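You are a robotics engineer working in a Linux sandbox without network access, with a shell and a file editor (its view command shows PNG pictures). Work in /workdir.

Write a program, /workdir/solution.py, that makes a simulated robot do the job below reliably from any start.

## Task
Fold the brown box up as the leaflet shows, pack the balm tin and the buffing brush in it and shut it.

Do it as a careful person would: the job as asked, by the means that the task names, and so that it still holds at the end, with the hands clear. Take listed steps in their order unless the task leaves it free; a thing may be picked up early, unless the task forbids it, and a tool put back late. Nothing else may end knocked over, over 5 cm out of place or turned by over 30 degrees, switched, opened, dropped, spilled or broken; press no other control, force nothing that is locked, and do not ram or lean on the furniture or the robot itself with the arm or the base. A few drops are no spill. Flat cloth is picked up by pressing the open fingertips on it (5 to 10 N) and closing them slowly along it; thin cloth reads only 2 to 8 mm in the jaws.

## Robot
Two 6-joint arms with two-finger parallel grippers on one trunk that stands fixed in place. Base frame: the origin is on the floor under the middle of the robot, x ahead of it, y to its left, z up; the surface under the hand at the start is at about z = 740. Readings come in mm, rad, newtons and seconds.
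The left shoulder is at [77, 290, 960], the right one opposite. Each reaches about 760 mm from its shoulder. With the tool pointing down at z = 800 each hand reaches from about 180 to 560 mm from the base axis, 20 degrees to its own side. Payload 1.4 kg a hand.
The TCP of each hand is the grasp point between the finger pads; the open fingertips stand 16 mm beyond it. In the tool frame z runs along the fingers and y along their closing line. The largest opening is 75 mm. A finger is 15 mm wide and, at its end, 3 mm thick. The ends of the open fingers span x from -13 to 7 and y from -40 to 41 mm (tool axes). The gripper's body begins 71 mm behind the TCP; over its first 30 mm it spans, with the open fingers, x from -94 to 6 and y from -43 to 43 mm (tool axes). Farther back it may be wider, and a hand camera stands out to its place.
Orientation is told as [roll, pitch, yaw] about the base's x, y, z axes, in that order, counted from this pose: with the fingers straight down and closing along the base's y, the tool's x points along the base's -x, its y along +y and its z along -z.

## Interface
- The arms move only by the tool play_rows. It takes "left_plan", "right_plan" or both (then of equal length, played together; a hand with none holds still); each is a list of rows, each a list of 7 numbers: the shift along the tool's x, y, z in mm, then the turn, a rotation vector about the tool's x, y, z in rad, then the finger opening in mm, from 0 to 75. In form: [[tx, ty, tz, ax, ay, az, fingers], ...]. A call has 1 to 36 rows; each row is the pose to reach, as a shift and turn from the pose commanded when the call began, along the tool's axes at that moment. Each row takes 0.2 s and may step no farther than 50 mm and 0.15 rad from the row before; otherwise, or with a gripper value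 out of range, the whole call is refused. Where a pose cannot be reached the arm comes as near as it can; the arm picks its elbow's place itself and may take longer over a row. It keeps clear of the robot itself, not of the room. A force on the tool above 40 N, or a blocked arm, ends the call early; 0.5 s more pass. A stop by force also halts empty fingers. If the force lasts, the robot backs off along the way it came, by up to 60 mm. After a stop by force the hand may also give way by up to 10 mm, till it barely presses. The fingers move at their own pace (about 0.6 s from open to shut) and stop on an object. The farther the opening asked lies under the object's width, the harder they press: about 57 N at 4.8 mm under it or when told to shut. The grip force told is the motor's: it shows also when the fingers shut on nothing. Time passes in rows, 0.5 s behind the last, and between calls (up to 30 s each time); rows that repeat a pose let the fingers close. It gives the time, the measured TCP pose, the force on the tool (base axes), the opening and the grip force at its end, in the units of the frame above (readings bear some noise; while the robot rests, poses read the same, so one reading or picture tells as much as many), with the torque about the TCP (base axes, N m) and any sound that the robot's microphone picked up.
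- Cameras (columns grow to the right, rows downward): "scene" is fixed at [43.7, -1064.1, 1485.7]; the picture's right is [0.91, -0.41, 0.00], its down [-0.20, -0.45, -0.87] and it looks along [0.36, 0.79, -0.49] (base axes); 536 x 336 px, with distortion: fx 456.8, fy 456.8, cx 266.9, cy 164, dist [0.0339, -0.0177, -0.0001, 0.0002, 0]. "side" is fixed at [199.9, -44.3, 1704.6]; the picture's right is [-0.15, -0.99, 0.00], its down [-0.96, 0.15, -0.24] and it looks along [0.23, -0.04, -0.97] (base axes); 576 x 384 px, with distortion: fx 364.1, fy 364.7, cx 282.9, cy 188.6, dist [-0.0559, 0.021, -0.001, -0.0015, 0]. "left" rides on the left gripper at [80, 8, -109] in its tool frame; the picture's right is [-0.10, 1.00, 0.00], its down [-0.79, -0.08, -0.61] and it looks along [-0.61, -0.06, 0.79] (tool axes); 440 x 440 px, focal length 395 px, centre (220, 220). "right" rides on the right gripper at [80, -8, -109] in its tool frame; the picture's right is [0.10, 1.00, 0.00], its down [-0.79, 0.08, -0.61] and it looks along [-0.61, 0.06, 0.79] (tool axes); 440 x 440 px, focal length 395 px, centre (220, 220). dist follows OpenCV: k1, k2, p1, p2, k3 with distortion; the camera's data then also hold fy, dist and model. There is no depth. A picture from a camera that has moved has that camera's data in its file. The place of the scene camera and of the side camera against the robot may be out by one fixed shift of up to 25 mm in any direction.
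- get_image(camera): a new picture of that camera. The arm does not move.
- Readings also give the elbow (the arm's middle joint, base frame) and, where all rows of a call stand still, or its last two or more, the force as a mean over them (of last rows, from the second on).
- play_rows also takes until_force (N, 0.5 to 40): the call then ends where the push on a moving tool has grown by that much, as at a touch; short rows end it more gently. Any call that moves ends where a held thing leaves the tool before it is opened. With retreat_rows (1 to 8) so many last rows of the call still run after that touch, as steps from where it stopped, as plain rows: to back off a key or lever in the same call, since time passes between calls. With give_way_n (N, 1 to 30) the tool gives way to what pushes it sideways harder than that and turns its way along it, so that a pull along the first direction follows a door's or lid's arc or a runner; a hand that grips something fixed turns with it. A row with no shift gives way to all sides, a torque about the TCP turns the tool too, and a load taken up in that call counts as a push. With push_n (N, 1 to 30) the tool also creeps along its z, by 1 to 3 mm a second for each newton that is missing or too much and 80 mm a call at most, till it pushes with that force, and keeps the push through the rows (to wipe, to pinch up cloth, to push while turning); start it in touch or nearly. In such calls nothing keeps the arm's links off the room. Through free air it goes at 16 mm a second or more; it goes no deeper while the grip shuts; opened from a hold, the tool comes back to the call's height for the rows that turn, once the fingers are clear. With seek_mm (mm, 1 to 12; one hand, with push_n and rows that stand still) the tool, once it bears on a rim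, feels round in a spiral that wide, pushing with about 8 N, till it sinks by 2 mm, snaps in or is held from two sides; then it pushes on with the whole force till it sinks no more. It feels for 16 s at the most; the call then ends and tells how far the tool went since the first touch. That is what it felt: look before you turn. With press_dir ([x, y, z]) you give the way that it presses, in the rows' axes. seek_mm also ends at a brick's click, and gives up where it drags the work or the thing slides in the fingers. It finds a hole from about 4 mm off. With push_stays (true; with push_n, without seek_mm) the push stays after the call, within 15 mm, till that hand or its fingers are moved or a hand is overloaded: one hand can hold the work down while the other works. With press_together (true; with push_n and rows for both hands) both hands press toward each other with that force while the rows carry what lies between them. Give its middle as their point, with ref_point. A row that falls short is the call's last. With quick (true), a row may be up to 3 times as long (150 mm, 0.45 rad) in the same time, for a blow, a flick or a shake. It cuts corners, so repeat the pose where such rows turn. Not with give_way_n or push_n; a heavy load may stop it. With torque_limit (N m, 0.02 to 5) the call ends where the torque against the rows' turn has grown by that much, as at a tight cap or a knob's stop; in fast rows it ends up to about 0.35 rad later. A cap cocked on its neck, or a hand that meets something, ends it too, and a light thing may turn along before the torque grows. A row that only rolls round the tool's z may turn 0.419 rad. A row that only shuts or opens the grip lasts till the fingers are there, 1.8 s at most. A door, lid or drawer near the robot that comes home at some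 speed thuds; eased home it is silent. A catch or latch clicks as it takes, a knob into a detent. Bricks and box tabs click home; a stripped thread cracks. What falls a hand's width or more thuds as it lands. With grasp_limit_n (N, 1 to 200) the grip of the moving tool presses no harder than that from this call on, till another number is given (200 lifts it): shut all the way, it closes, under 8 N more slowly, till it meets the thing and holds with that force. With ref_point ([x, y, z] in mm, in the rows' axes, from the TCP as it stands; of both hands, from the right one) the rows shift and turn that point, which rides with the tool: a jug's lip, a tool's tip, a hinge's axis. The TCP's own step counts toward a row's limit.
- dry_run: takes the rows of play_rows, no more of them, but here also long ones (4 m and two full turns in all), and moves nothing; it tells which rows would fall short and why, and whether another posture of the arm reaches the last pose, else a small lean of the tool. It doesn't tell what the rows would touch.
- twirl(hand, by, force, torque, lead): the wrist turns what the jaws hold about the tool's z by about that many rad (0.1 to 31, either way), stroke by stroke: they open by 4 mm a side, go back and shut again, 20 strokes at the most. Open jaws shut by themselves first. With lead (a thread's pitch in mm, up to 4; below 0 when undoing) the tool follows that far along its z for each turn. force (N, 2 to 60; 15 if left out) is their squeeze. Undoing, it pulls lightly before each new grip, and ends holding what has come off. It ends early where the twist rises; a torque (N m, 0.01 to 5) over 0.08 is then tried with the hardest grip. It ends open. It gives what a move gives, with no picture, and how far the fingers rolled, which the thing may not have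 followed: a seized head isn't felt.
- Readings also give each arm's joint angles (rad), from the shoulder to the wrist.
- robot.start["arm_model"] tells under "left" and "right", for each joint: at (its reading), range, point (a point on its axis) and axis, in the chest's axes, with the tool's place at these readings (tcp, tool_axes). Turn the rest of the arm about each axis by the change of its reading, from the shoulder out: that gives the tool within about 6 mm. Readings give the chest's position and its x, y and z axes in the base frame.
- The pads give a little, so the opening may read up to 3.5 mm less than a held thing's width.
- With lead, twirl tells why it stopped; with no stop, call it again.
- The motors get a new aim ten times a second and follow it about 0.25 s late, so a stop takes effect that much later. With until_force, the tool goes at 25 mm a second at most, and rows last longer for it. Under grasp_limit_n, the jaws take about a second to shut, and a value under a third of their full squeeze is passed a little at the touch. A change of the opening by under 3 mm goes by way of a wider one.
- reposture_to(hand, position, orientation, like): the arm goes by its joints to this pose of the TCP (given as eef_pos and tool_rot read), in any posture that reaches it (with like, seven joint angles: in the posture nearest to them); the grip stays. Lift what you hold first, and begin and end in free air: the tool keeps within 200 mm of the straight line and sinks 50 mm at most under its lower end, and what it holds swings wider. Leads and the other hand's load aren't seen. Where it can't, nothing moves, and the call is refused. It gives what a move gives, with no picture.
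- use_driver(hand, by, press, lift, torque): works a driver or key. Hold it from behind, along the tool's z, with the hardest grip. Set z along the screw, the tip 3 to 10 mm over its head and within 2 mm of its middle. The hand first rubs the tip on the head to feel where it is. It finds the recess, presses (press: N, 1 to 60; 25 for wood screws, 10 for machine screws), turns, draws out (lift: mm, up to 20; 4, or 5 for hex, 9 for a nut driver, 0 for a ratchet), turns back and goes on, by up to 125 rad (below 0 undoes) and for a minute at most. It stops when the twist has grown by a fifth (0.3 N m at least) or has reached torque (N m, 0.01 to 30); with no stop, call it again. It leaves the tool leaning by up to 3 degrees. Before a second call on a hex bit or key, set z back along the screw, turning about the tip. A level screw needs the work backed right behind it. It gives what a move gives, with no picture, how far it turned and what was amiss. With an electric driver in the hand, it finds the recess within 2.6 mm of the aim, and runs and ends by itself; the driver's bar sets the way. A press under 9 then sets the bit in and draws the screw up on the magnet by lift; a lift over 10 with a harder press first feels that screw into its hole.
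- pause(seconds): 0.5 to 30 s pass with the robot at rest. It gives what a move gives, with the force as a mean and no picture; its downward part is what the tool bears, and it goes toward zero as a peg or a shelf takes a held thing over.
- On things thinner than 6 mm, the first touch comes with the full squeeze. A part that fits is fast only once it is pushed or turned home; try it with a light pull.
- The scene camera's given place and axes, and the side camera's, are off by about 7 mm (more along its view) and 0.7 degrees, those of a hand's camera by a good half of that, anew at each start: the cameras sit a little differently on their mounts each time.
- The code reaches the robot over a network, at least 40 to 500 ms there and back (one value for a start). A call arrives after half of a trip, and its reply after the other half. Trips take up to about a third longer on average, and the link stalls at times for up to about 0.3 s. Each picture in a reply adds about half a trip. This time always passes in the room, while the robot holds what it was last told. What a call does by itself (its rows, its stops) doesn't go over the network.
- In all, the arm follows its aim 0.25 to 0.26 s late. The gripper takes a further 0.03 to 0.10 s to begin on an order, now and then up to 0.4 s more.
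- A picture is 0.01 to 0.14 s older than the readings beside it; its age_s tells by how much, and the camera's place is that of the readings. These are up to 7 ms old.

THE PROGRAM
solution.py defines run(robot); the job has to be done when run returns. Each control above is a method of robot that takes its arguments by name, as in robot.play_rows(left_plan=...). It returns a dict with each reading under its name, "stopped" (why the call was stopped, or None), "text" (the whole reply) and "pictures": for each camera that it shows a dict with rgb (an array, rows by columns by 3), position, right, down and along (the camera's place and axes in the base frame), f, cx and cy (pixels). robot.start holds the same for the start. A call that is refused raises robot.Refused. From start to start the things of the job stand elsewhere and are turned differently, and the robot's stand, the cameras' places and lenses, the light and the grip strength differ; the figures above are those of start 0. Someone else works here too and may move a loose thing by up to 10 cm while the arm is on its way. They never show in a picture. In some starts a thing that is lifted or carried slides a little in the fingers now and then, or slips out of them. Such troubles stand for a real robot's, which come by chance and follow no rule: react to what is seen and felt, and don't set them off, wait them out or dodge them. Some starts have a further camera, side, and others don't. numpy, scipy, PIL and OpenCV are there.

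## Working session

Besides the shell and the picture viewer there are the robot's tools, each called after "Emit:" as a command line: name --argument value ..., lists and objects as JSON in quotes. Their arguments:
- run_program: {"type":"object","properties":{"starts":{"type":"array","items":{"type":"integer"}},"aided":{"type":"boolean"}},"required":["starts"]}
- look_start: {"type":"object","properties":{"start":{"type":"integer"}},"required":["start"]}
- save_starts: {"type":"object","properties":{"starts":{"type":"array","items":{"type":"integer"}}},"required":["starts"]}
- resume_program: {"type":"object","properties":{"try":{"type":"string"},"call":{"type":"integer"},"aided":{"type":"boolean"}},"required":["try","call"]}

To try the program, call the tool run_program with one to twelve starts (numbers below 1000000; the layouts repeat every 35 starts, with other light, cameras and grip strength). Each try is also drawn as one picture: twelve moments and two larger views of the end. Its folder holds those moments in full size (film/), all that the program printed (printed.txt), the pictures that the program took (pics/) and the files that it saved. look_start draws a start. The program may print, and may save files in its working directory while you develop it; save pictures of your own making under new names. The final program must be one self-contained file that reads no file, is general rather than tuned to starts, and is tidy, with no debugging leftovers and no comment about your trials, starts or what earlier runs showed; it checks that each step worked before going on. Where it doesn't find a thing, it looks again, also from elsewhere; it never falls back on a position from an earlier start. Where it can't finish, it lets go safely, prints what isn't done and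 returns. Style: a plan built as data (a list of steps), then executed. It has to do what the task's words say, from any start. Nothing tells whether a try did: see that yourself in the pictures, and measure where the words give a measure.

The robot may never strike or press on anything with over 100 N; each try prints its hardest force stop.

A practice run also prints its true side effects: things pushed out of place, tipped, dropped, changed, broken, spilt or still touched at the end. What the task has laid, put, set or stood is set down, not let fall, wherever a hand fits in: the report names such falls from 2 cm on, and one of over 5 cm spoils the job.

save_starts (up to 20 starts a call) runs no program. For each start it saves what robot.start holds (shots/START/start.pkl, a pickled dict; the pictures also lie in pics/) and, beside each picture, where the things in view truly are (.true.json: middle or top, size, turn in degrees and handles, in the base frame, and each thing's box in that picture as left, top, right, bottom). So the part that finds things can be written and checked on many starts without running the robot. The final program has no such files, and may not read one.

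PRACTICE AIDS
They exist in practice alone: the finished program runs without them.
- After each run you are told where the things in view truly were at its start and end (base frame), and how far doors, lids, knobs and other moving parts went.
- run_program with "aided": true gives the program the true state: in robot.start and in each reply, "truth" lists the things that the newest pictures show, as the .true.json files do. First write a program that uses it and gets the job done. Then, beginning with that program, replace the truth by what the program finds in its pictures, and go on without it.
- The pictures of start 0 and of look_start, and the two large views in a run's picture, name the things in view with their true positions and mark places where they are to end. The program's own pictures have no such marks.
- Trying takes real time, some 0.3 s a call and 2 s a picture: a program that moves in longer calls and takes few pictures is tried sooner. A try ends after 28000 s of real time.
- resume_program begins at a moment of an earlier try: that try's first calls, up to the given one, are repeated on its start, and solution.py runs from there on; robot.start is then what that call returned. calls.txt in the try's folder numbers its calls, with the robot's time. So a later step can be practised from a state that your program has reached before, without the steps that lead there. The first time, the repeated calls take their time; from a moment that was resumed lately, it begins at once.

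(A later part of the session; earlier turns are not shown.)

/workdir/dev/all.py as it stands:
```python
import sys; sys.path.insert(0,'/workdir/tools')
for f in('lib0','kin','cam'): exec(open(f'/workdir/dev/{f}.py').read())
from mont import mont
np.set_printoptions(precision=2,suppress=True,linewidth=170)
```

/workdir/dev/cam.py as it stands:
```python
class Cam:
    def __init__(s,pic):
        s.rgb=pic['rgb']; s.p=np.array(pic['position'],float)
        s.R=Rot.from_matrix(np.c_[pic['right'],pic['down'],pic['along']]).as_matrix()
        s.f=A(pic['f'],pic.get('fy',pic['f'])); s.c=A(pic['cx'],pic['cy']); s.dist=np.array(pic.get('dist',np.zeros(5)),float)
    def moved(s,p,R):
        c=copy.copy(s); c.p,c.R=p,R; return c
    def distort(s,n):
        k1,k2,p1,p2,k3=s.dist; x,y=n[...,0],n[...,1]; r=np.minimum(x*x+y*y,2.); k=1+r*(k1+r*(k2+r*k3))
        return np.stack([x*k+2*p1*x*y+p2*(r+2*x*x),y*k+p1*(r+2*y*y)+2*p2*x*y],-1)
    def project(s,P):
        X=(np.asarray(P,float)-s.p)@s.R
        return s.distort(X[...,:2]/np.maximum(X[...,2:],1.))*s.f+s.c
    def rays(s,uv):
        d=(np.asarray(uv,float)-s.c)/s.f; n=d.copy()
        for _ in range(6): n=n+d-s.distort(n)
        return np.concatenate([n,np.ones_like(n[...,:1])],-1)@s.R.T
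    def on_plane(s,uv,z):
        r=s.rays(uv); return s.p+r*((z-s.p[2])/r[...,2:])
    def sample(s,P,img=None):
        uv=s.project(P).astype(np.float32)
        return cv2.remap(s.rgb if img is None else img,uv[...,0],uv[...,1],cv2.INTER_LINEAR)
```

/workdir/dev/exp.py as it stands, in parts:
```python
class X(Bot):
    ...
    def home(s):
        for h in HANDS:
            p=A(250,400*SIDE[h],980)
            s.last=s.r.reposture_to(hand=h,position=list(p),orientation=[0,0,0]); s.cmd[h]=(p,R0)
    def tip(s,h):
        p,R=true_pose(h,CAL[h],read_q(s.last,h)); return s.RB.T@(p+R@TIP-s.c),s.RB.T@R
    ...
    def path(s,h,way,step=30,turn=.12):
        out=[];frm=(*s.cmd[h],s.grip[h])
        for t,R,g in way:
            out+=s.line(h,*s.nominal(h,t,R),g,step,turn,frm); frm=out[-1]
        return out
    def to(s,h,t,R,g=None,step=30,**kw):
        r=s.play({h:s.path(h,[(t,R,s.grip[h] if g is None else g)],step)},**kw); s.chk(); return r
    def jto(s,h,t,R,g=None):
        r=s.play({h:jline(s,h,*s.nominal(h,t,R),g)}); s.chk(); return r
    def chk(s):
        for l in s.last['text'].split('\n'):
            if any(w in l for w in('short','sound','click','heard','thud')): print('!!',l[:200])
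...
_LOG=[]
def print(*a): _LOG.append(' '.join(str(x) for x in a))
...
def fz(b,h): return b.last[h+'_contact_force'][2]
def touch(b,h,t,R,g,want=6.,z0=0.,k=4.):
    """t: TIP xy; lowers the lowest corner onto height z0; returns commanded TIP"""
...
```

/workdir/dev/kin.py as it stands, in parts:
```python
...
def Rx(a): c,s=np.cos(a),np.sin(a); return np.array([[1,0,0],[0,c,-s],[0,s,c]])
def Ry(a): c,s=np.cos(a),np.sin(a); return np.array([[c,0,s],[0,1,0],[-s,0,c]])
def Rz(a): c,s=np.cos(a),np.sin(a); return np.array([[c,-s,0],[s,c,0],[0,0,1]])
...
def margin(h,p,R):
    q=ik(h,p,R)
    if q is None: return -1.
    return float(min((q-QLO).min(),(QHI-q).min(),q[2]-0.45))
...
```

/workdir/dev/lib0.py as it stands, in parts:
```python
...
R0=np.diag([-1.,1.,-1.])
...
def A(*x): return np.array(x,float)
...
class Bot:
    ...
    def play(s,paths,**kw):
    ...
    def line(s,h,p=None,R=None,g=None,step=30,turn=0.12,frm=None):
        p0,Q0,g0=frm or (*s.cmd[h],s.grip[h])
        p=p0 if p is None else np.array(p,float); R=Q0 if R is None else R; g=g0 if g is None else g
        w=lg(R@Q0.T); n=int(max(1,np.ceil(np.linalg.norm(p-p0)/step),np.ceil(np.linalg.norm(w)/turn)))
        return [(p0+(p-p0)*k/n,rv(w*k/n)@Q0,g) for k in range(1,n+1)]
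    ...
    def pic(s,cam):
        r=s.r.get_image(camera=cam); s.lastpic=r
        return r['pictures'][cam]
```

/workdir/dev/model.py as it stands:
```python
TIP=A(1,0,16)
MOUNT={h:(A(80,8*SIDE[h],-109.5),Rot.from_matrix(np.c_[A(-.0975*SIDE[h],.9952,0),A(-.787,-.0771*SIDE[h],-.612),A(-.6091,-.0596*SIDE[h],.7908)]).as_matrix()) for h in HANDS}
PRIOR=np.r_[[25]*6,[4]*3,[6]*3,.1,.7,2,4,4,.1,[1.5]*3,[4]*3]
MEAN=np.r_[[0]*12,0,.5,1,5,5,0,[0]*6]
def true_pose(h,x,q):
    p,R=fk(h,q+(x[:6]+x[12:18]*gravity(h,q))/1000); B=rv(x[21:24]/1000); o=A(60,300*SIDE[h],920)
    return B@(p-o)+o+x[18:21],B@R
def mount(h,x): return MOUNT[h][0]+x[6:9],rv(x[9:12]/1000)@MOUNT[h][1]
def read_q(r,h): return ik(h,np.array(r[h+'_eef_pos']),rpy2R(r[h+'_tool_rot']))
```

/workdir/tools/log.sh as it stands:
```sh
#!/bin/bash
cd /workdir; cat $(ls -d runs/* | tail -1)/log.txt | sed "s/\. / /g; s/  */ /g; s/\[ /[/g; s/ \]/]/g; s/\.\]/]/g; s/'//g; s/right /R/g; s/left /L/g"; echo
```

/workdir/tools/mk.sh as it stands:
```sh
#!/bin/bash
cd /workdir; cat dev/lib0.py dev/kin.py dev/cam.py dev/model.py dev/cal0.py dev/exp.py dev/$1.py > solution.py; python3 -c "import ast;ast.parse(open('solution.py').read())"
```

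View /workdir/v/a.png

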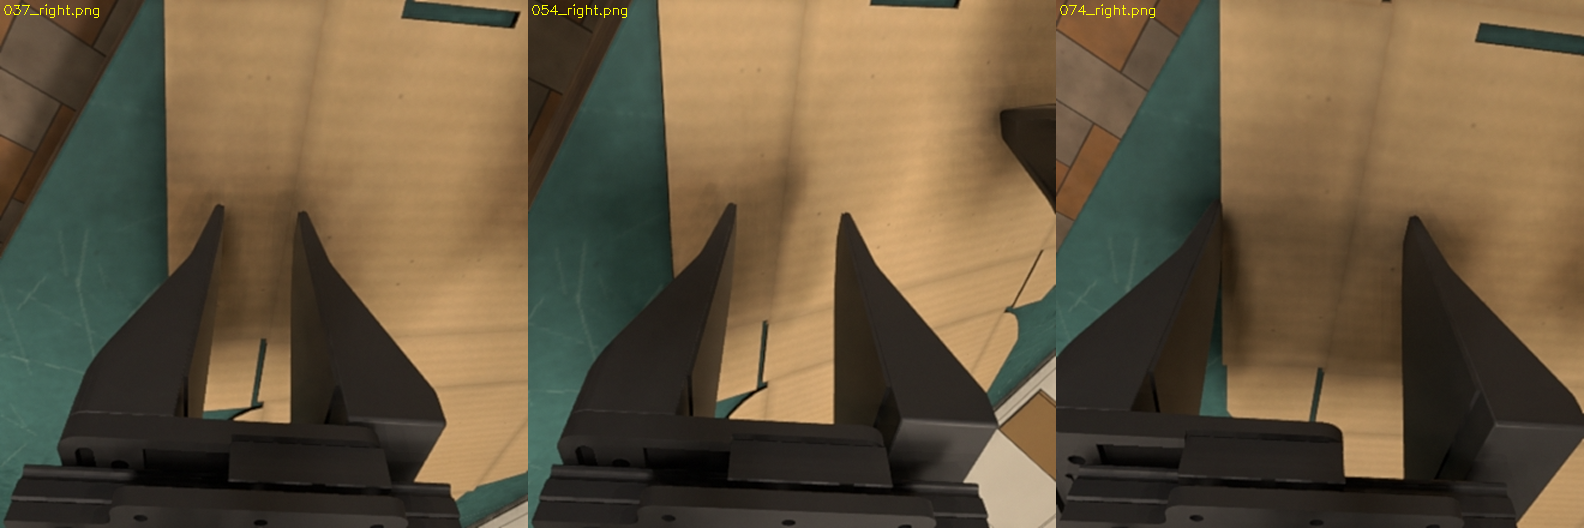

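```bash
cd /workdir; cat > /tmp/t.py <<'E'
exec(open('dev/all.py').read())
TIP=A(1,0,16)
def tool(az,tilt,roll=0.): return Rz(np.radians(az))@Ry(-np.radians(tilt))@R0@Rz(np.radians(roll))
print('r: feasible tilt range (outward +) for roll 0, 90; side tilt max at roll 0, 90')
for r in range(200,760,40):
    o=[]
    for az,roll in((0,0),(0,90),(90,-90),(90,0)):
        ok=[t for t in range(-80,91,2) if margin('right',A(60+r,-300,745)-tool(az,t,roll)@TIP,tool(az,t,roll))>0.02]
        o.append((min(ok),max(ok)) if ok else None)
    print(r,o)
E
python3 /tmp/t.py
cat > dev/e9.py <<'E'
def main(b,robot):
    b.home(); b.pic('side'); N=('right side','right front ear')
    h='right'
    off=lambda:(b.RB.T@(A(*b.T['brown box']['centre'])-b.c))[0]
    b.last=robot.pause(seconds=.5); b.rep('start')
    fin=lambda k=1:(b.tip(h)[0]+b.tip(h)[1]@A(0,k*s*b.last[h+'_finger_gap']/2,0)).round(1)
    rep=lambda l:b.rep(f'{l} f={fin()} {fin(-1)} G {b.last["right_grip_force"]}',h,*N)
    g=74; R=tool(180,2.2,90); s=np.sign(R[0,1]); f=R@A(0,s*g/2,0)
    b.jto(h,A(140,0,25)-f,R,g)
    c=touch(b,h,(A(135+off()+2,0,0)-f)[:2],R,g,15,0.7); rep('touch')
    b.play({h:b.line(h,g=0)*6},grasp_limit_n=9); rep('close')
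    g=b.last[h+'_finger_gap']; inner=c-R@A(0,s*g/2,0); a=g-43.5
    for th in(5,10,18,28,38,48):
        e=A(a+43.5*np.cos(np.radians(th)),43.5*np.sin(np.radians(th))); gg=np.linalg.norm(e); phi=np.degrees(np.arctan2(e[1],e[0]))
        R=tool(180,2.2-phi,90)
        b.to(h,inner+R@A(0,s*gg/2,0),R,0); rep(f'th {th}')
    b.pic('right')
    b.play({h:b.line(h,g=75)*4}); rep('open')
    b.to(h,b.tip(h)[0]+A(0,0,50),R,75,step=10); rep('up')
    for i in range(3): b.last=robot.pause(seconds=3); rep('wait')
    b.pic('right')
E
tools/mk.sh e9
```

```text
r: feasible tilt range (outward +) for roll 0, 90; side tilt max at roll 0, 90
200 [(-58, 30), (-60, 22), (-80, 90), (-80, 38)]
240 [(-50, 40), (-52, 32), (-80, 86), (-80, 42)]
280 [(-42, 50), (-44, 46), (-80, 82), (-78, 44)]
320 [(-34, 58), (-38, 52), (-78, 78), (-74, 48)]
360 [(-26, 62), (-32, 56), (-76, 76), (-70, 50)]
400 [(-18, 66), (-24, 60), None, (-66, 52)]
440 [(-10, 70), (-18, 64), None, (-60, 54)]
480 [(0, 74), (-10, 70), None, (-46, 56)]
520 [(8, 78), (-2, 74), None, (-16, 34)]
560 [(18, 82), (8, 80), None, None]
600 [(26, 88), (16, 86), None, None]
640 [(36, 90), (26, 90), None, None]
680 [(46, 90), (36, 90), None, None]
720 [(58, 90), (50, 90), None, None]
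```

Emit:
run_program --starts '[0]' --aided true

```text
start 0: the program ran to its end; ended at 46 s after 28 calls; force stops 0; side effects: none; picture: runs/011_start0/film.png
truly, at the start (base frame, mm): brown box middle [440.0, -101.0, 741.0], turned -148.0 degrees; balm tin middle [366.0, 123.0, 752.0], turned 37.0 degrees; brown box inside top [441.0, -103.0, 743.0], turned -148.0 degrees; buffing brush middle [637.0, 54.0, 754.0], turned 19.0 degrees; brown box right side middle [344.0, -161.0, 741.0], turned to 0.0 degrees (shut 90.0, open 0.0); brown box right front ear middle [294.0, -81.0, 741.0], turned to -0.0 degrees (shut 90.0, open 0.0); brown box inner wall middle [364.0, 19.0, 741.0], turned to 0.0 degrees (shut 90.0, open 0.0); brown box wall top middle [377.0, -1.0, 741.0], turned to -0.0 degrees (shut 90.0, open 0.0); brown box right back ear middle [394.0, -240.0, 741.0], turned to 0.0 degrees (shut 90.0, open 0.0); brown box front wall middle [391.0, -22.0, 741.0], turned to -0.0 degrees (shut 90.0, open 0.0); brown box left front ear middle [485.0, 39.0, 741.0], turned to -0.0 degrees (shut 90.0, open 0.0); brown box back wall middle [490.0, -180.0, 741.0], turned to -0.0 degrees (shut 90.0, open 0.0); brown box right lid wing middle [450.0, -312.0, 741.0], turned to 0.0 degrees (shut 90.0, open 0.0); brown box lid middle [536.0, -255.0, 741.0], turned to 0.0 degrees (shut 90.0, open 0.0); brown box left side middle [536.0, -41.0, 741.0], turned to 0.0 degrees (shut 90.0, open 0.0); brown box left back ear middle [585.0, -120.0, 741.0], turned to 0.0 degrees (shut 90.0, open 0.0)
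truly, at the end (base frame, mm): brown box middle [433.0, -105.0, 741.0], turned -147.0 degrees; balm tin middle [366.0, 123.0, 752.0], turned 37.0 degrees; brown box inside top [434.0, -106.0, 743.0], turned -147.0 degrees; buffing brush middle [637.0, 54.0, 754.0], turned 19.0 degrees; brown box right side middle [337.0, -166.0, 742.0], turned to 0.3 degrees (shut 90.0, open 0.0); brown box right back ear middle [388.0, -244.0, 742.0], turned to 0.2 degrees (shut 90.0, open 0.0); brown box right front ear middle [286.0, -86.0, 742.0], turned to 0.0 degrees (shut 90.0, open 0.0); brown box back wall middle [483.0, -184.0, 741.0], turned to 0.0 degrees (shut 90.0, open 0.0); brown box front wall middle [383.0, -26.0, 742.0], turned to 0.0 degrees (shut 90.0, open 0.0); brown box wall top middle [369.0, -5.0, 742.0], turned to -0.0 degrees (shut 90.0, open 0.0); brown box inner wall middle [356.0, 15.0, 742.0], turned to -0.0 degrees (shut 90.0, open 0.0); brown box right lid wing middle [445.0, -316.0, 742.0], turned to 0.0 degrees (shut 90.0, open 0.0); brown box lid middle [530.0, -258.0, 742.0], turned to 0.0 degrees (shut 90.0, open 0.0); brown box left side middle [528.0, -44.0, 742.0], turned to 0.0 degrees (shut 90.0, open 0.0); brown box left back ear middle [578.0, -122.0, 742.0], turned to 0.2 degrees (shut 90.0, open 0.0); brown box left front ear middle [477.0, 36.0, 742.0], turned to 0.0 degrees (shut 90.0, open 0.0)
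truly, parts that move: brown box right side turns from 90 (shut) to 0 (open) degrees: 0 at the start, 0 to 4.6 on the way, 0.3 at the end; brown box right front ear turns from 90 (shut) to 0 (open) degrees: -0 at the start, -0 to -0 on the way, 0 at the end; brown box inner wall turns from 90 (shut) to 0 (open) degrees: 0 at the start, 0 to 0 on the way, -0 at the end; brown box wall top turns from 90 (shut) to 0 (open) degrees: -0 at the start, -0 to -0 on the way, -0 at the end; brown box right back ear turns from 90 (shut) to 0 (open) degrees: 0 at the start, 0 to 0.2 on the way, 0.2 at the end; brown box front wall turns from 90 (shut) to 0 (open) degrees: -0 at the start, -0 to -0 on the way, 0 at the end; brown box left front ear turns from 90 (shut) to 0 (open) degrees: -0 at the start, -0 to -0 on the way, 0 at the end; brown box back wall turns from 90 (shut) to 0 (open) degrees: -0 at the start, -0 to 0.1 on the way, 0 at the end
```

```bash
cd /workdir; tools/log.sh
```

```text
start t=4.4 box [0 0 1] -148.0 0 {}
touch f=[137.7 0.3 -0.5] [62.7 -0.2 2.2] G 0.0 t=15.8 tip [100.2 0.1 0.9] F [-1.1 1.9 16.1] g 75.0 box [0 0 1] -148.0 0 {Rside: 0.0, Rfront ear: 0.0}
close f=[137.1 -0.1 -0.2] [66.5 -0.6 2.2] G 7.0 t=22.5 tip [101.8 -0.3 1] F [2.9 0.2 15.5] g 70.6 box [1 0 1] -148.0 0 {Rside: 0.2, Rfront ear: 0.0}
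th 5 f=[136.4 -0.3 3] [66.1 -0.9 2.2] G 5.8 t=23.4 tip [101.2 -0.6 2.6] F [4.8 2.4 12.3] g 70.3 box [1 0 1] -148.0 0 {Rside: 4.6, Rfront ear: 0.0}
th 10 f=[128.3 -0.2 6.2] [68.6 -0.7 2.7] G 0.0 t=24.8 tip [98.4 -0.5 4.5] F [4.4 0.1 7.8] g 59.8 box [1 0 1] -148.0 0 {Rside: 0.3, Rfront ear: 0.0}
th 18 f=[108.2 0.2 7.4] [75.8 0.1 3.3] G 0.4 t=26.6 tip [92 0.1 5.3] F [1.8 -0.4 3.9] g 32.7 box [6 -0 1] -148.0 0 {Rside: 0.3, Rfront ear: -0.0}
th 28 f=[96.8 -0.1 7.5] [96.8 -0.1 7.5] G 0.1 t=28.4 tip [96.8 -0.1 7.5] F [3.7 -0.8 1.5] g 0.0 box [10 -0 2] -147.0 0 {Rside: 0.3, Rfront ear: -0.0}
th 38 f=[89.1 1.1 8.6] [89.1 1.1 8.6] G 0.0 t=29.3 tip [89.1 1.1 8.6] F [3.1 -0.3 1.1] g 0.0 box [10 -0 2] -147.0 0 {Rside: 0.3, Rfront ear: -0.0}
th 48 f=[85.8 -0 9.6] [85.8 -0 9.6] G 0.0 t=30.2 tip [85.8 -0 9.6] F [3.6 -0.9 1.2] g 0.0 box [10 -0 2] -147.0 0 {Rside: 0.3, Rfront ear: -0.0}
open f=[137.7 -0.5 41.5] [73.5 -2.1 3.8] G 0.1 t=32.8 tip [105.6 -1.3 22.6] F [6.4 1.4 5.9] g 74.5 box [9 -1 1] -147.0 0 {Rside: 0.3, Rfront ear: 0.0}
up f=[137.3 0.4 86.1] [70.9 0.1 51.6] G 0.0 t=34.9 tip [104.1 0.2 68.9] F [-1.4 -0.2 -2.5] g 74.8 box [8 -0 1] -147.0 0 {Rside: 0.3, Rfront ear: 0.0}
wait f=[137.9 0.4 87.4] [71.6 0.2 52.8] G 0.1 t=38.6 tip [104.8 0.3 70.1] F [-3 0.3 -1.3] g 74.8 box [8 -0 1] -147.0 0 {Rside: 0.3, Rfront ear: 0.0}
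wait f=[137.8 0.3 87.6] [71.5 0.2 53] G 0.1 t=42.3 tip [104.6 0.3 70.3] F [-3.2 0.2 -1.9] g 74.8 box [8 -0 1] -147.0 0 {Rside: 0.3, Rfront ear: 0.0}
wait f=[137.7 0.4 87.8] [71.4 0.3 53.2] G 0.1 t=46.0 tip [104.5 0.3 70.5] F [-2 -0.2 -1.1] g 74.8 box [8 -0 1] -147.0 0 {Rside: 0.3, Rfront ear: 0.0}
```

```bash
cd /workdir; cat > dev/e10.py <<'E'
def main(b,robot):
    b.home(); b.pic('side'); N=('right side',)
    h='right'
    off=lambda:(b.RB.T@(A(*b.T['brown box']['centre'])-b.c))[0]
    b.last=robot.pause(seconds=.5); b.rep('start')
    fin=lambda k=1:(b.tip(h)[0]+b.tip(h)[1]@A(0,k*s*b.last[h+'_finger_gap']/2,0)).round(1)
    def rep(l):
        b.rep('',None); _LOG.pop()
        print(l,'out',fin()[[0,2]],'in',fin(-1)[[0,2]],'G',b.last['right_grip_force'],'Fz',fz(b,h),'off',off().round(0),'ang',b.T['right side']['now'])
    for G,press,pitch in((9,15,0),(18,25,0),(12,20,25),(12,20,-20)):
        g=72; P=Rx(np.radians(pitch)); R=tool(180,2.2,90)@Ry(np.radians(pitch)); s=np.sign(R[0,1]); f=R@A(0,s*g/2,0)
        b.jto(h,A(140,0,25)-f,R,g); b.rep('',None); _LOG.pop()
        c=touch(b,h,(A(135+off()+2,0,0)-f)[:2],R,g,press,0.7); rep(f'--- {G} {press} {pitch} touch')
        b.play({h:b.line(h,g=0)*2},grasp_limit_n=G); rep('close')
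        g=b.last[h+'_finger_gap']; inner=c-R@A(0,s*g/2,0); a=g-43.5
        for th in(2,4,6,8,10,13,16,20,25,30):
            e=A(a+43.5*np.cos(np.radians(th)),43.5*np.sin(np.radians(th))); gg=np.linalg.norm(e); phi=np.degrees(np.arctan2(e[1],e[0]))
            R=tool(180,2.2-phi,90)@Ry(np.radians(pitch))
            b.to(h,inner+R@A(0,s*gg/2,0),R,0); rep(f'th {th}')
            if th==4: b.pic('right'); b.pic('side')
            if th>4 and b.T['right side']['now']<2: break
        b.to(h,b.tip(h)[0]+A(0,0,30),R,75,step=10); rep('up')
E
tools/mk.sh e10
```

```text
(no output)
```

Emit:
run_program --starts '[0]' --aided true

```text
start 0: the program ran to its end; ended at 124 s after 102 calls; force stops 0; side effects: none; picture: runs/012_start0/film.png
truly, at the start (base frame, mm): brown box middle [440.0, -101.0, 741.0], turned -148.0 degrees; balm tin middle [366.0, 123.0, 752.0], turned 37.0 degrees; brown box inside top [441.0, -103.0, 743.0], turned -148.0 degrees; buffing brush middle [637.0, 54.0, 754.0], turned 19.0 degrees; brown box right side middle [344.0, -161.0, 741.0], turned to 0.0 degrees (shut 90.0, open 0.0); brown box right front ear middle [294.0, -81.0, 741.0], turned to -0.0 degrees (shut 90.0, open 0.0); brown box inner wall middle [364.0, 19.0, 741.0], turned to 0.0 degrees (shut 90.0, open 0.0); brown box wall top middle [377.0, -1.0, 741.0], turned to -0.0 degrees (shut 90.0, open 0.0); brown box right back ear middle [394.0, -240.0, 741.0], turned to 0.0 degrees (shut 90.0, open 0.0); brown box front wall middle [391.0, -22.0, 741.0], turned to -0.0 degrees (shut 90.0, open 0.0); brown box left front ear middle [485.0, 39.0, 741.0], turned to -0.0 degrees (shut 90.0, open 0.0); brown box back wall middle [490.0, -180.0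, 741.0], turned to -0.0 degrees (shut 90.0, open 0.0); brown box right lid wing middle [450.0, -312.0, 741.0], turned to 0.0 degrees (shut 90.0, open 0.0); brown box lid middle [536.0, -255.0, 741.0], turned to 0.0 degrees (shut 90.0, open 0.0); brown box left side middle [536.0, -41.0, 741.0], turned to 0.0 degrees (shut 90.0, open 0.0); brown box left back ear middle [585.0, -120.0, 741.0], turned to 0.0 degrees (shut 90.0, open 0.0)
truly, at the end (base frame, mm): brown box middle [468.0, -78.0, 742.0], turned -152.0 degrees; balm tin middle [366.0, 123.0, 752.0], turned 37.0 degrees; brown box inside top [468.0, -79.0, 743.0], turned -152.0 degrees; buffing brush middle [637.0, 54.0, 754.0], turned 19.0 degrees; brown box right side middle [368.0, -131.0, 746.0], turned to 12.4 degrees (shut 90.0, open 0.0); brown box right back ear middle [413.0, -213.0, 746.0], turned to 0.1 degrees (shut 90.0, open 0.0); brown box right front ear middle [323.0, -47.0, 746.0], turned to 0.0 degrees (shut 90.0, open 0.0); brown box back wall middle [512.0, -160.0, 742.0], turned to -0.0 degrees (shut 90.0, open 0.0); brown box front wall middle [423.0, 4.0, 742.0], turned to 0.3 degrees (shut 90.0, open 0.0); brown box wall top middle [411.0, 26.0, 742.0], turned to -0.0 degrees (shut 90.0, open 0.0); brown box right lid wing middle [465.0, -289.0, 742.0], turned to 0.5 degrees (shut 90.0, open 0.0); brown box inner wall middle [400.0, 48.0, 742.0], turned to -0.0 degrees (shut 90.0, open 0.0); brown box lid middle [554.0, -237.0, 742.0], turned to 0.0 degrees (shut 90.0, open 0.0); brown box left side middle [567.0, -24.0, 742.0], turned to 0.2 degrees (shut 90.0, open 0.0); brown box left back ear middle [611.0, -105.0, 742.0], turned to 0.2 degrees (shut 90.0, open 0.0); brown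 box left front ear middle [521.0, 60.0, 742.0], turned to 0.4 degrees (shut 90.0, open 0.0)
truly, parts that move: brown box right side turns from 90 (shut) to 0 (open) degrees: 0 at the start, 0 to 36.3 on the way, 12.4 at the end; brown box right front ear turns from 90 (shut) to 0 (open) degrees: -0 at the start, -0 to -0 on the way, 0 at the end; brown box inner wall turns from 90 (shut) to 0 (open) degrees: 0 at the start, 0 to 0 on the way, -0 at the end; brown box wall top turns from 90 (shut) to 0 (open) degrees: -0 at the start, -0 to -0 on the way, -0 at the end; brown box right back ear turns from 90 (shut) to 0 (open) degrees: 0 at the start, 0 to 0.2 on the way, 0.1 at the end; brown box front wall turns from 90 (shut) to 0 (open) degrees: -0 at the start, -0 to 0.5 on the way, 0.3 at the end; brown box left front ear turns from 90 (shut) to 0 (open) degrees: -0 at the start, -0 to 0.5 on the way, 0.4 at the end; brown box back wall turns from 90 (shut) to 0 (open) degrees: -0 at the start, -0 to 0.1 on the way, -0 at the end
```

```bash
cd /workdir; tools/log.sh
```

```text
start t=4.3 box [0 0 1] -148.0 0 {}
--- 9 15 0 touch out [137.6 -0.2] in [65.9 2.4] G 0.1 Fz 17.2 off 0.0 ang 0.0
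close out [136.2 -0] in [67.9 2.4] G 9.1 Fz 16.2 off 1.0 ang 0.1
th 2 out [135.8 1.3] in [67.5 2.2] G 8.5 Fz 13.2 off 1.0 ang 2.2
th 4 out [135.9 2.7] in [67.6 2.3] G 8.0 Fz 11.9 off 1.0 ang 4.0
th 6 out [135.5 4] in [67.5 2.3] G 7.8 Fz 11.5 off 1.0 ang 5.8
th 8 out [135.4 5.7] in [67.4 2.6] G 6.9 Fz 11.2 off 1.0 ang 7.7
th 10 out [134.9 7.2] in [67.3 2.5] G 6.1 Fz 11.3 off 1.0 ang 9.9
th 13 out [128 8.3] in [70.8 2.5] G 0.0 Fz 11.2 off 0.0 ang 0.0
up out [135 36.1] in [60.4 28.5] G 0.0 Fz -2.8 off -1.0 ang 0.1
--- 18 25 0 touch out [135.4 -0.5] in [63.8 1.7] G 0.1 Fz 20.0 off -1.0 ang 0.1
close out [133.4 -0.4] in [64.2 1.7] G 16.7 Fz 19.8 off -1.0 ang 0.3
th 2 out [133.2 0.5] in [64.2 1.7] G 16.5 Fz 20.0 off -1.0 ang 1.7
th 4 out [133.1 1.7] in [64.2 1.6] G 15.6 Fz 20.1 off -1.0 ang 3.4
th 6 out [132.8 3.6] in [63.9 1.6] G 15.4 Fz 20.8 off -1.0 ang 6.3
th 8 out [132.8 5] in [64.1 1.8] G 14.2 Fz 18.2 off -2.0 ang 7.8
th 10 out [132.6 6.6] in [64 1.7] G 16.9 Fz 19.5 off -2.0 ang 10.2
th 13 out [131.9 9.2] in [63.8 1.9] G 15.2 Fz 17.8 off -2.0 ang 13.6
th 16 out [131.5 10.8] in [63.9 1.9] G 14.0 Fz 17.0 off -2.0 ang 15.9
th 20 out [130.1 14.2] in [67 2.4] G 12.5 Fz 17.4 off -2.0 ang 20.3
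th 25 out [125.5 15.5] in [75.1 2.9] G 0.2 Fz 10.6 off -3.0 ang 5.6
th 30 out [111.4 13.5] in [79.3 4] G 0.1 Fz 5.8 off 0.0 ang 5.6
up out [130.9 46.2] in [59.2 24.8] G 0.0 Fz -2.0 off -3.0 ang 5.6
--- 12 20 25 touch out [132.6 2.9] in [60.8 5.5] G 0.0 Fz 14.7 off -3.0 ang 5.6
close out [119.2 4.1] in [78.9 5.7] G 7.9 Fz 7.2 off -16.0 ang 7.1
th 2 out [117.7 6] in [80.8 6.1] G 7.5 Fz 6.7 off -17.0 ang 10.0
th 4 out [117.7 7.3] in [80.8 6.2] G 6.9 Fz 7.5 off -17.0 ang 11.7
th 6 out [116.9 9.2] in [82.7 6.9] G 9.5 Fz 8.2 off -17.0 ang 14.5
th 8 out [114.7 10.8] in [80.9 7.3] G 7.6 Fz 7.8 off -20.0 ang 16.4
th 10 out [114.2 12.2] in [80.6 7.6] G 8.2 Fz 5.7 off -20.0 ang 18.3
th 13 out [113.3 14.6] in [80.1 8.1] G 7.8 Fz 8.5 off -20.0 ang 21.3
th 16 out [112.3 16.8] in [79.4 8.6] G 8.3 Fz 5.9 off -21.0 ang 22.9
th 20 out [111.5 19.2] in [79 8.7] G 8.7 Fz 7.2 off -21.0 ang 25.3
th 25 out [109.5 22.5] in [78.1 8.9] G 9.1 Fz 7.1 off -21.0 ang 28.4
th 30 out [101.5 17.2] in [86 8.2] G 0.1 Fz 2.7 off -17.0 ang 7.3
up out [124.5 57.8] in [59.5 21.3] G 0.0 Fz -2.2 off -34.0 ang 7.5
--- 12 20 -20 touch out [104.2 1.1] in [32.7 3.5] G 0.0 Fz 19.3 off -34.0 ang 7.5
close out [102.6 1.1] in [34.6 3.4] G 8.8 Fz 18.7 off -33.0 ang 7.5
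th 2 out [102.2 2.6] in [34.1 3.6] G 8.5 Fz 15.6 off -33.0 ang 9.3
th 4 out [102 4] in [34 3.5] G 7.8 Fz 15.1 off -33.0 ang 11.2
th 6 out [101.7 5.9] in [36 3.3] G 10.5 Fz 18.3 off -33.0 ang 14.2
th 8 out [101.1 7.4] in [35.6 3.6] G 9.2 Fz 15.0 off -33.0 ang 15.9
th 10 out [100.8 9] in [35.5 3.9] G 8.9 Fz 14.0 off -33.0 ang 18.0
th 13 out [99.9 11.1] in [36 3.8] G 8.2 Fz 13.5 off -33.0 ang 21.2
th 16 out [99.6 13.4] in [36.2 3.9] G 8.5 Fz 15.1 off -33.0 ang 24.3
th 20 out [98.4 16.1] in [38.8 4.3] G 7.0 Fz 10.6 off -33.0 ang 28.3
th 25 out [96.4 18.9] in [41.4 4.5] G 6.9 Fz 11.9 off -33.0 ang 32.6
th 30 out [94.9 21.1] in [46.1 4.8] G 4.3 Fz 8.3 off -33.0 ang 36.3
up out [104.7 50.7] in [33 28.7] G 0.2 Fz -2.8 off -36.0 ang 12.4
```

```bash
cd /workdir; tail -1 runs/012_start0/calls.txt; cat >> dev/exp.py <<'E'
def sync(b):
    """box frame from the truth"""
    T={t['name'].replace('brown box ',''):t for t in b.last['truth']}; b.T=T
    b.c=A(*T['brown box']['centre'][:2],740); b.RB=Rz(np.radians(T['brown box']['yaw']))
def ang(b,*names):
    T={t['name'].replace('brown box ',''):t for t in b.last['truth']}
    return [T[n]['now'] if n in T else None for n in names]
def cs(a): return np.cos(np.radians(a)),np.sin(np.radians(a))
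E
cat > dev/e11.py <<'E'
def main(b,robot):
    b.home(); b.pic('side'); h='right'; b.last=robot.pause(seconds=.5); sync(b)
    rep=lambda l:print(l,b.last['time'],'tip',b.tip(h)[0].round(0),'F',(b.RB.T@b.last[h+'_contact_force']).round(0),'G',b.last['right_grip_force'],b.last['right_finger_gap'],ang(b,'right side','right front ear'))
    g=72; R=tool(180,2.2,90); s=np.sign(R[0,1]); f=R@A(0,s*g/2,0)
    b.jto(h,A(140,0,35)-f,R,g)
    c=touch(b,h,(A(136,0,0)-f)[:2],R,g,18,0.7); rep('touch')
    b.play({h:b.line(h,g=0)*2},grasp_limit_n=12); rep('close')
    g=b.last[h+'_finger_gap']; inner=c-R@A(0,s*g/2,0); a=g-43
    for th in(10,20,30,40,50):
        e=A(a+43.5*cs(th+12)[0],43.5*cs(th+12)[1]-9); gg=np.linalg.norm(e); phi=np.degrees(np.arctan2(e[1],e[0]))
        R=tool(180,2.2-phi,90)
        b.to(h,inner+R@A(0,s*gg/2,0),R,0); rep(f'th {th}')
    b.to(h,b.tip(h)[0]+A(10,0,40),R,75,step=10,grasp_limit_n=200); rep('up')
    R=tool(180,25,90); b.jto(h,A(160,0,40),R,0); sync(b)
    RL=tool(75,30); b.jto('left',A(-60,-30,60),RL,0); touch(b,'left',(-60,-30),RL,0,18,2.7,2)
    b.to(h,A(150,0,7),R,step=8); b.to(h,A(126,0,7),R,step=4); rep('under')
    def P(th,r=30,o=5): c,s=cs(th); return A(91.5+r*c+o*s,0,1.5+r*s-o*c)
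    now=25
    for top in(70,90,110,130,150,170):
        way=[(P(t,32),tool(180,25 if t<90 else 25-(t-90)*.3,90),0) for t in range(now,top+1,5)]
        b.play({h:b.path(h,way)}); b.chk(); rep(f'top {top}')
        now=int((top-45)*.7)//5*5
        way=[(P(t,32),tool(180,25 if t<90 else 25-(t-90)*.3,90),0) for t in range(top,max(now,20)-1,-10)]
        b.play({h:b.path(h,way)}); b.chk(); rep('back')
        b.last=robot.pause(seconds=5); rep('wait')
    b.pic('side'); b.pic('left')
    b.last=robot.pause(seconds=30); rep('wait')
E
tools/mk.sh e11
```

```text
102 124.1 s play_rows
```

Emit:
resume_program --try "012_start0" --call 102 --aided true

```text
start 0: the program ran to its end; ended at 280 s after 59 calls; force stops 3, the hardest at 47 N; side effects: kit box is still touched; picture: runs/013_start0/film.png
truly, at the start (base frame, mm): brown box middle [440.0, -101.0, 741.0], turned -148.0 degrees; balm tin middle [366.0, 123.0, 752.0], turned 37.0 degrees; brown box inside top [441.0, -103.0, 743.0], turned -148.0 degrees; buffing brush middle [637.0, 54.0, 754.0], turned 19.0 degrees; brown box right side middle [344.0, -161.0, 741.0], turned to 0.0 degrees (shut 90.0, open 0.0); brown box right front ear middle [294.0, -81.0, 741.0], turned to -0.0 degrees (shut 90.0, open 0.0); brown box inner wall middle [364.0, 19.0, 741.0], turned to 0.0 degrees (shut 90.0, open 0.0); brown box wall top middle [377.0, -1.0, 741.0], turned to -0.0 degrees (shut 90.0, open 0.0); brown box right back ear middle [394.0, -240.0, 741.0], turned to 0.0 degrees (shut 90.0, open 0.0); brown box front wall middle [391.0, -22.0, 741.0], turned to -0.0 degrees (shut 90.0, open 0.0); brown box left front ear middle [485.0, 39.0, 741.0], turned to -0.0 degrees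 (shut 90.0, open 0.0); brown box back wall middle [490.0, -180.0, 741.0], turned to -0.0 degrees (shut 90.0, open 0.0); brown box right lid wing middle [450.0, -312.0, 741.0], turned to 0.0 degrees (shut 90.0, open 0.0); brown box lid middle [536.0, -255.0, 741.0], turned to 0.0 degrees (shut 90.0, open 0.0); brown box left side middle [536.0, -41.0, 741.0], turned to 0.0 degrees (shut 90.0, open 0.0); brown box left back ear middle [585.0, -120.0, 741.0], turned to 0.0 degrees (shut 90.0, open 0.0)
truly, at the end (base frame, mm): brown box middle [491.0, -66.0, 741.0], turned -152.0 degrees; balm tin middle [366.0, 123.0, 752.0], turned 37.0 degrees; brown box inside top [492.0, -67.0, 743.0], turned -152.0 degrees; buffing brush middle [637.0, 54.0, 754.0], turned 19.0 degrees; brown box right side middle [392.0, -119.0, 746.0], turned to 11.2 degrees (shut 90.0, open 0.0); brown box left side middle [591.0, -13.0, 742.0], turned to 0.2 degrees (shut 90.0, open 0.0); brown box left front ear middle [547.0, 72.0, 742.0], turned to 0.3 degrees (shut 90.0, open 0.0); brown box front wall middle [448.0, 17.0, 742.0], turned to 0.2 degrees (shut 90.0, open 0.0); brown box right back ear middle [435.0, -200.0, 746.0], turned to 0.1 degrees (shut 90.0, open 0.0); brown box wall top middle [436.0, 39.0, 742.0], turned to -0.0 degrees (shut 90.0, open 0.0); brown box right front ear middle [347.0, -34.0, 746.0], turned to 0.0 degrees (shut 90.0, open 0.0); brown box inner wall middle [425.0, 60.0, 742.0], turned to -0.0 degrees (shut 90.0, open 0.0); brown box left back ear middle [635.0, -95.0, 742.0], turned to 0.2 degrees (shut 90.0, open 0.0); brown box back wall middle [535.0, -148.0, 741.0], turned to 0.0 degrees (shut 90.0, open 0.0); brown box right lid wing middle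 [487.0, -277.0, 742.0], turned to 0.5 degrees (shut 90.0, open 0.0); brown box lid middle [576.0, -226.0, 741.0], turned to -0.0 degrees (shut 90.0, open 0.0)
truly, parts that move: brown box right side turns from 90 (shut) to 0 (open) degrees: 0 at the start, 0 to 38.8 on the way, 11.2 at the end; brown box right front ear turns from 90 (shut) to 0 (open) degrees: -0 at the start, -0 to -0 on the way, 0 at the end; brown box inner wall turns from 90 (shut) to 0 (open) degrees: 0 at the start, 0 to 0 on the way, -0 at the end; brown box wall top turns from 90 (shut) to 0 (open) degrees: -0 at the start, -0 to -0 on the way, -0 at the end; brown box right back ear turns from 90 (shut) to 0 (open) degrees: 0 at the start, 0 to 0.2 on the way, 0.1 at the end; brown box front wall turns from 90 (shut) to 0 (open) degrees: -0 at the start, -0 to 0.5 on the way, 0.2 at the end; brown box left front ear turns from 90 (shut) to 0 (open) degrees: -0 at the start, -0 to 0.5 on the way, 0.3 at the end; brown box back wall turns from 90 (shut) to 0 (open) degrees: -0 at the start, -0 to 0.1 on the way, 0 at the end
```

```bash
cd /workdir; tools/log.sh
```

```text
touch 141.5 tip [100 0 1] F [2 1 15] G 0.1 72.0 [12.4, 0.0]
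close 147.4 tip [100 -1 1] F [5 1 15] G 10.2 68.9 [12.7, 0.0]
th 10 148.9 tip [100 -2 5] F [-0 3 13] G 7.4 61.2 [22.8, 0.0]
th 20 150.9 tip [101 -2 7] F [5 0 7] G 3.9 45.2 [25.3, 0.0]
th 30 151.8 tip [94 -2 10] F [3 1 6] G 8.0 36.8 [25.8, 0.0]
th 40 153.2 tip [92 -2 14] F [5 1 5] G 7.4 34.1 [32.8, 0.0]
MARGIN R[88.26 1.11 9.98] [0.41 1.23 0.9 1.55 1.63 1.47]
th 50 154.2 tip [90 -2 16] F [6 0 6] G 7.6 34.1 [38.8, 0.0]
MARGIN R[100.18 -2.16 55.72] [0.42 1.08 1 1.59 1.63 1.48]
!! Rhand out of reach, approached as far as the arm can: row 3 (row 3: joint 4 at its end (1 is at the shoulder); short by 10.0 mm and 0.0 rad)
up 155.5 tip [98 -1 27] F [-6 1 -2] G 0.0 75.1 [12.7, 0.0]
STOPPED stopped in row 4 (Rhand): the force on the tool passed its limit at 47 N (the readings are from after the stop); the commanded pose is now the measured one
STOPPED stopped in row 6 (Rhand): the force on the tool passed its limit at 43 N (the readings are from after the stop); the commanded pose is now the measured one
under 177.0 tip [171 4 1] F [3 2 11] G 0.1 0.0 [12.7, 0.0]
STOPPED stopped in row 3 (Rhand): the force on the tool passed its limit at 47 N (the readings are from after the stop); the commanded pose is now the measured one
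top 70 178.1 tip [171 4 1] F [2 3 11] G 0.2 0.0 [12.7, 0.0]
back 180.6 tip [125 -2 9] F [1 0 4] G 0.1 0.0 [6.6, 0.0]
wait 186.3 tip [123 -1 9] F [0 0 3] G 0.2 0.0 [7.4, 0.0]
top 90 190.2 tip [93 -2 36] F [4 0 1] G 0.0 0.0 [11.2, 0.0]
back 192.3 tip [122 -2 13] F [-0 0 2] G 0.1 0.0 [11.2, 0.0]
wait 198.0 tip [122 -1 14] F [0 -0 3] G 0.0 0.0 [11.2, 0.0]
top 110 202.1 tip [80 -0 36] F [4 -0 2] G 0.0 0.0 [11.2, 0.0]
back 204.2 tip [118 1 20] F [-3 -0 -4] G 0.0 0.0 [11.2, 0.0]
wait 209.9 tip [117 1 21] F [-2 1 -2] G 0.1 0.0 [11.2, 0.0]
top 130 214.3 tip [71 -1 32] F [4 0 1] G 0.1 0.0 [11.2, 0.0]
back 216.7 tip [113 -0 24] F [-1 -0 -0] G 0.0 0.0 [11.2, 0.0]
wait 222.4 tip [112 1 24] F [-2 -0 -0] G 0.1 0.0 [11.2, 0.0]
top 150 227.1 tip [60 -1 25] F [4 1 1] G 0.0 0.0 [11.2, 0.0]
back 229.6 tip [109 -1 27] F [-3 -0 -2] G 0.1 0.0 [11.2, 0.0]
wait 235.3 tip [109 -1 27] F [-2 -1 -2] G 0.0 0.0 [11.2, 0.0]
top 170 240.2 tip [56 -1 16] F [5 -0 1] G 0.1 0.0 [11.2, 0.0]
back 242.7 tip [102 2 28] F [-4 0 -2] G 0.0 0.0 [11.2, 0.0]
wait 248.4 tip [97 2 30] F [-2 0 -2] G 0.2 0.0 [11.2, 0.0]
wait 279.6 tip [97 2 31] F [-1 1 -0] G 0.1 0.0 [11.2, 0.0]
```

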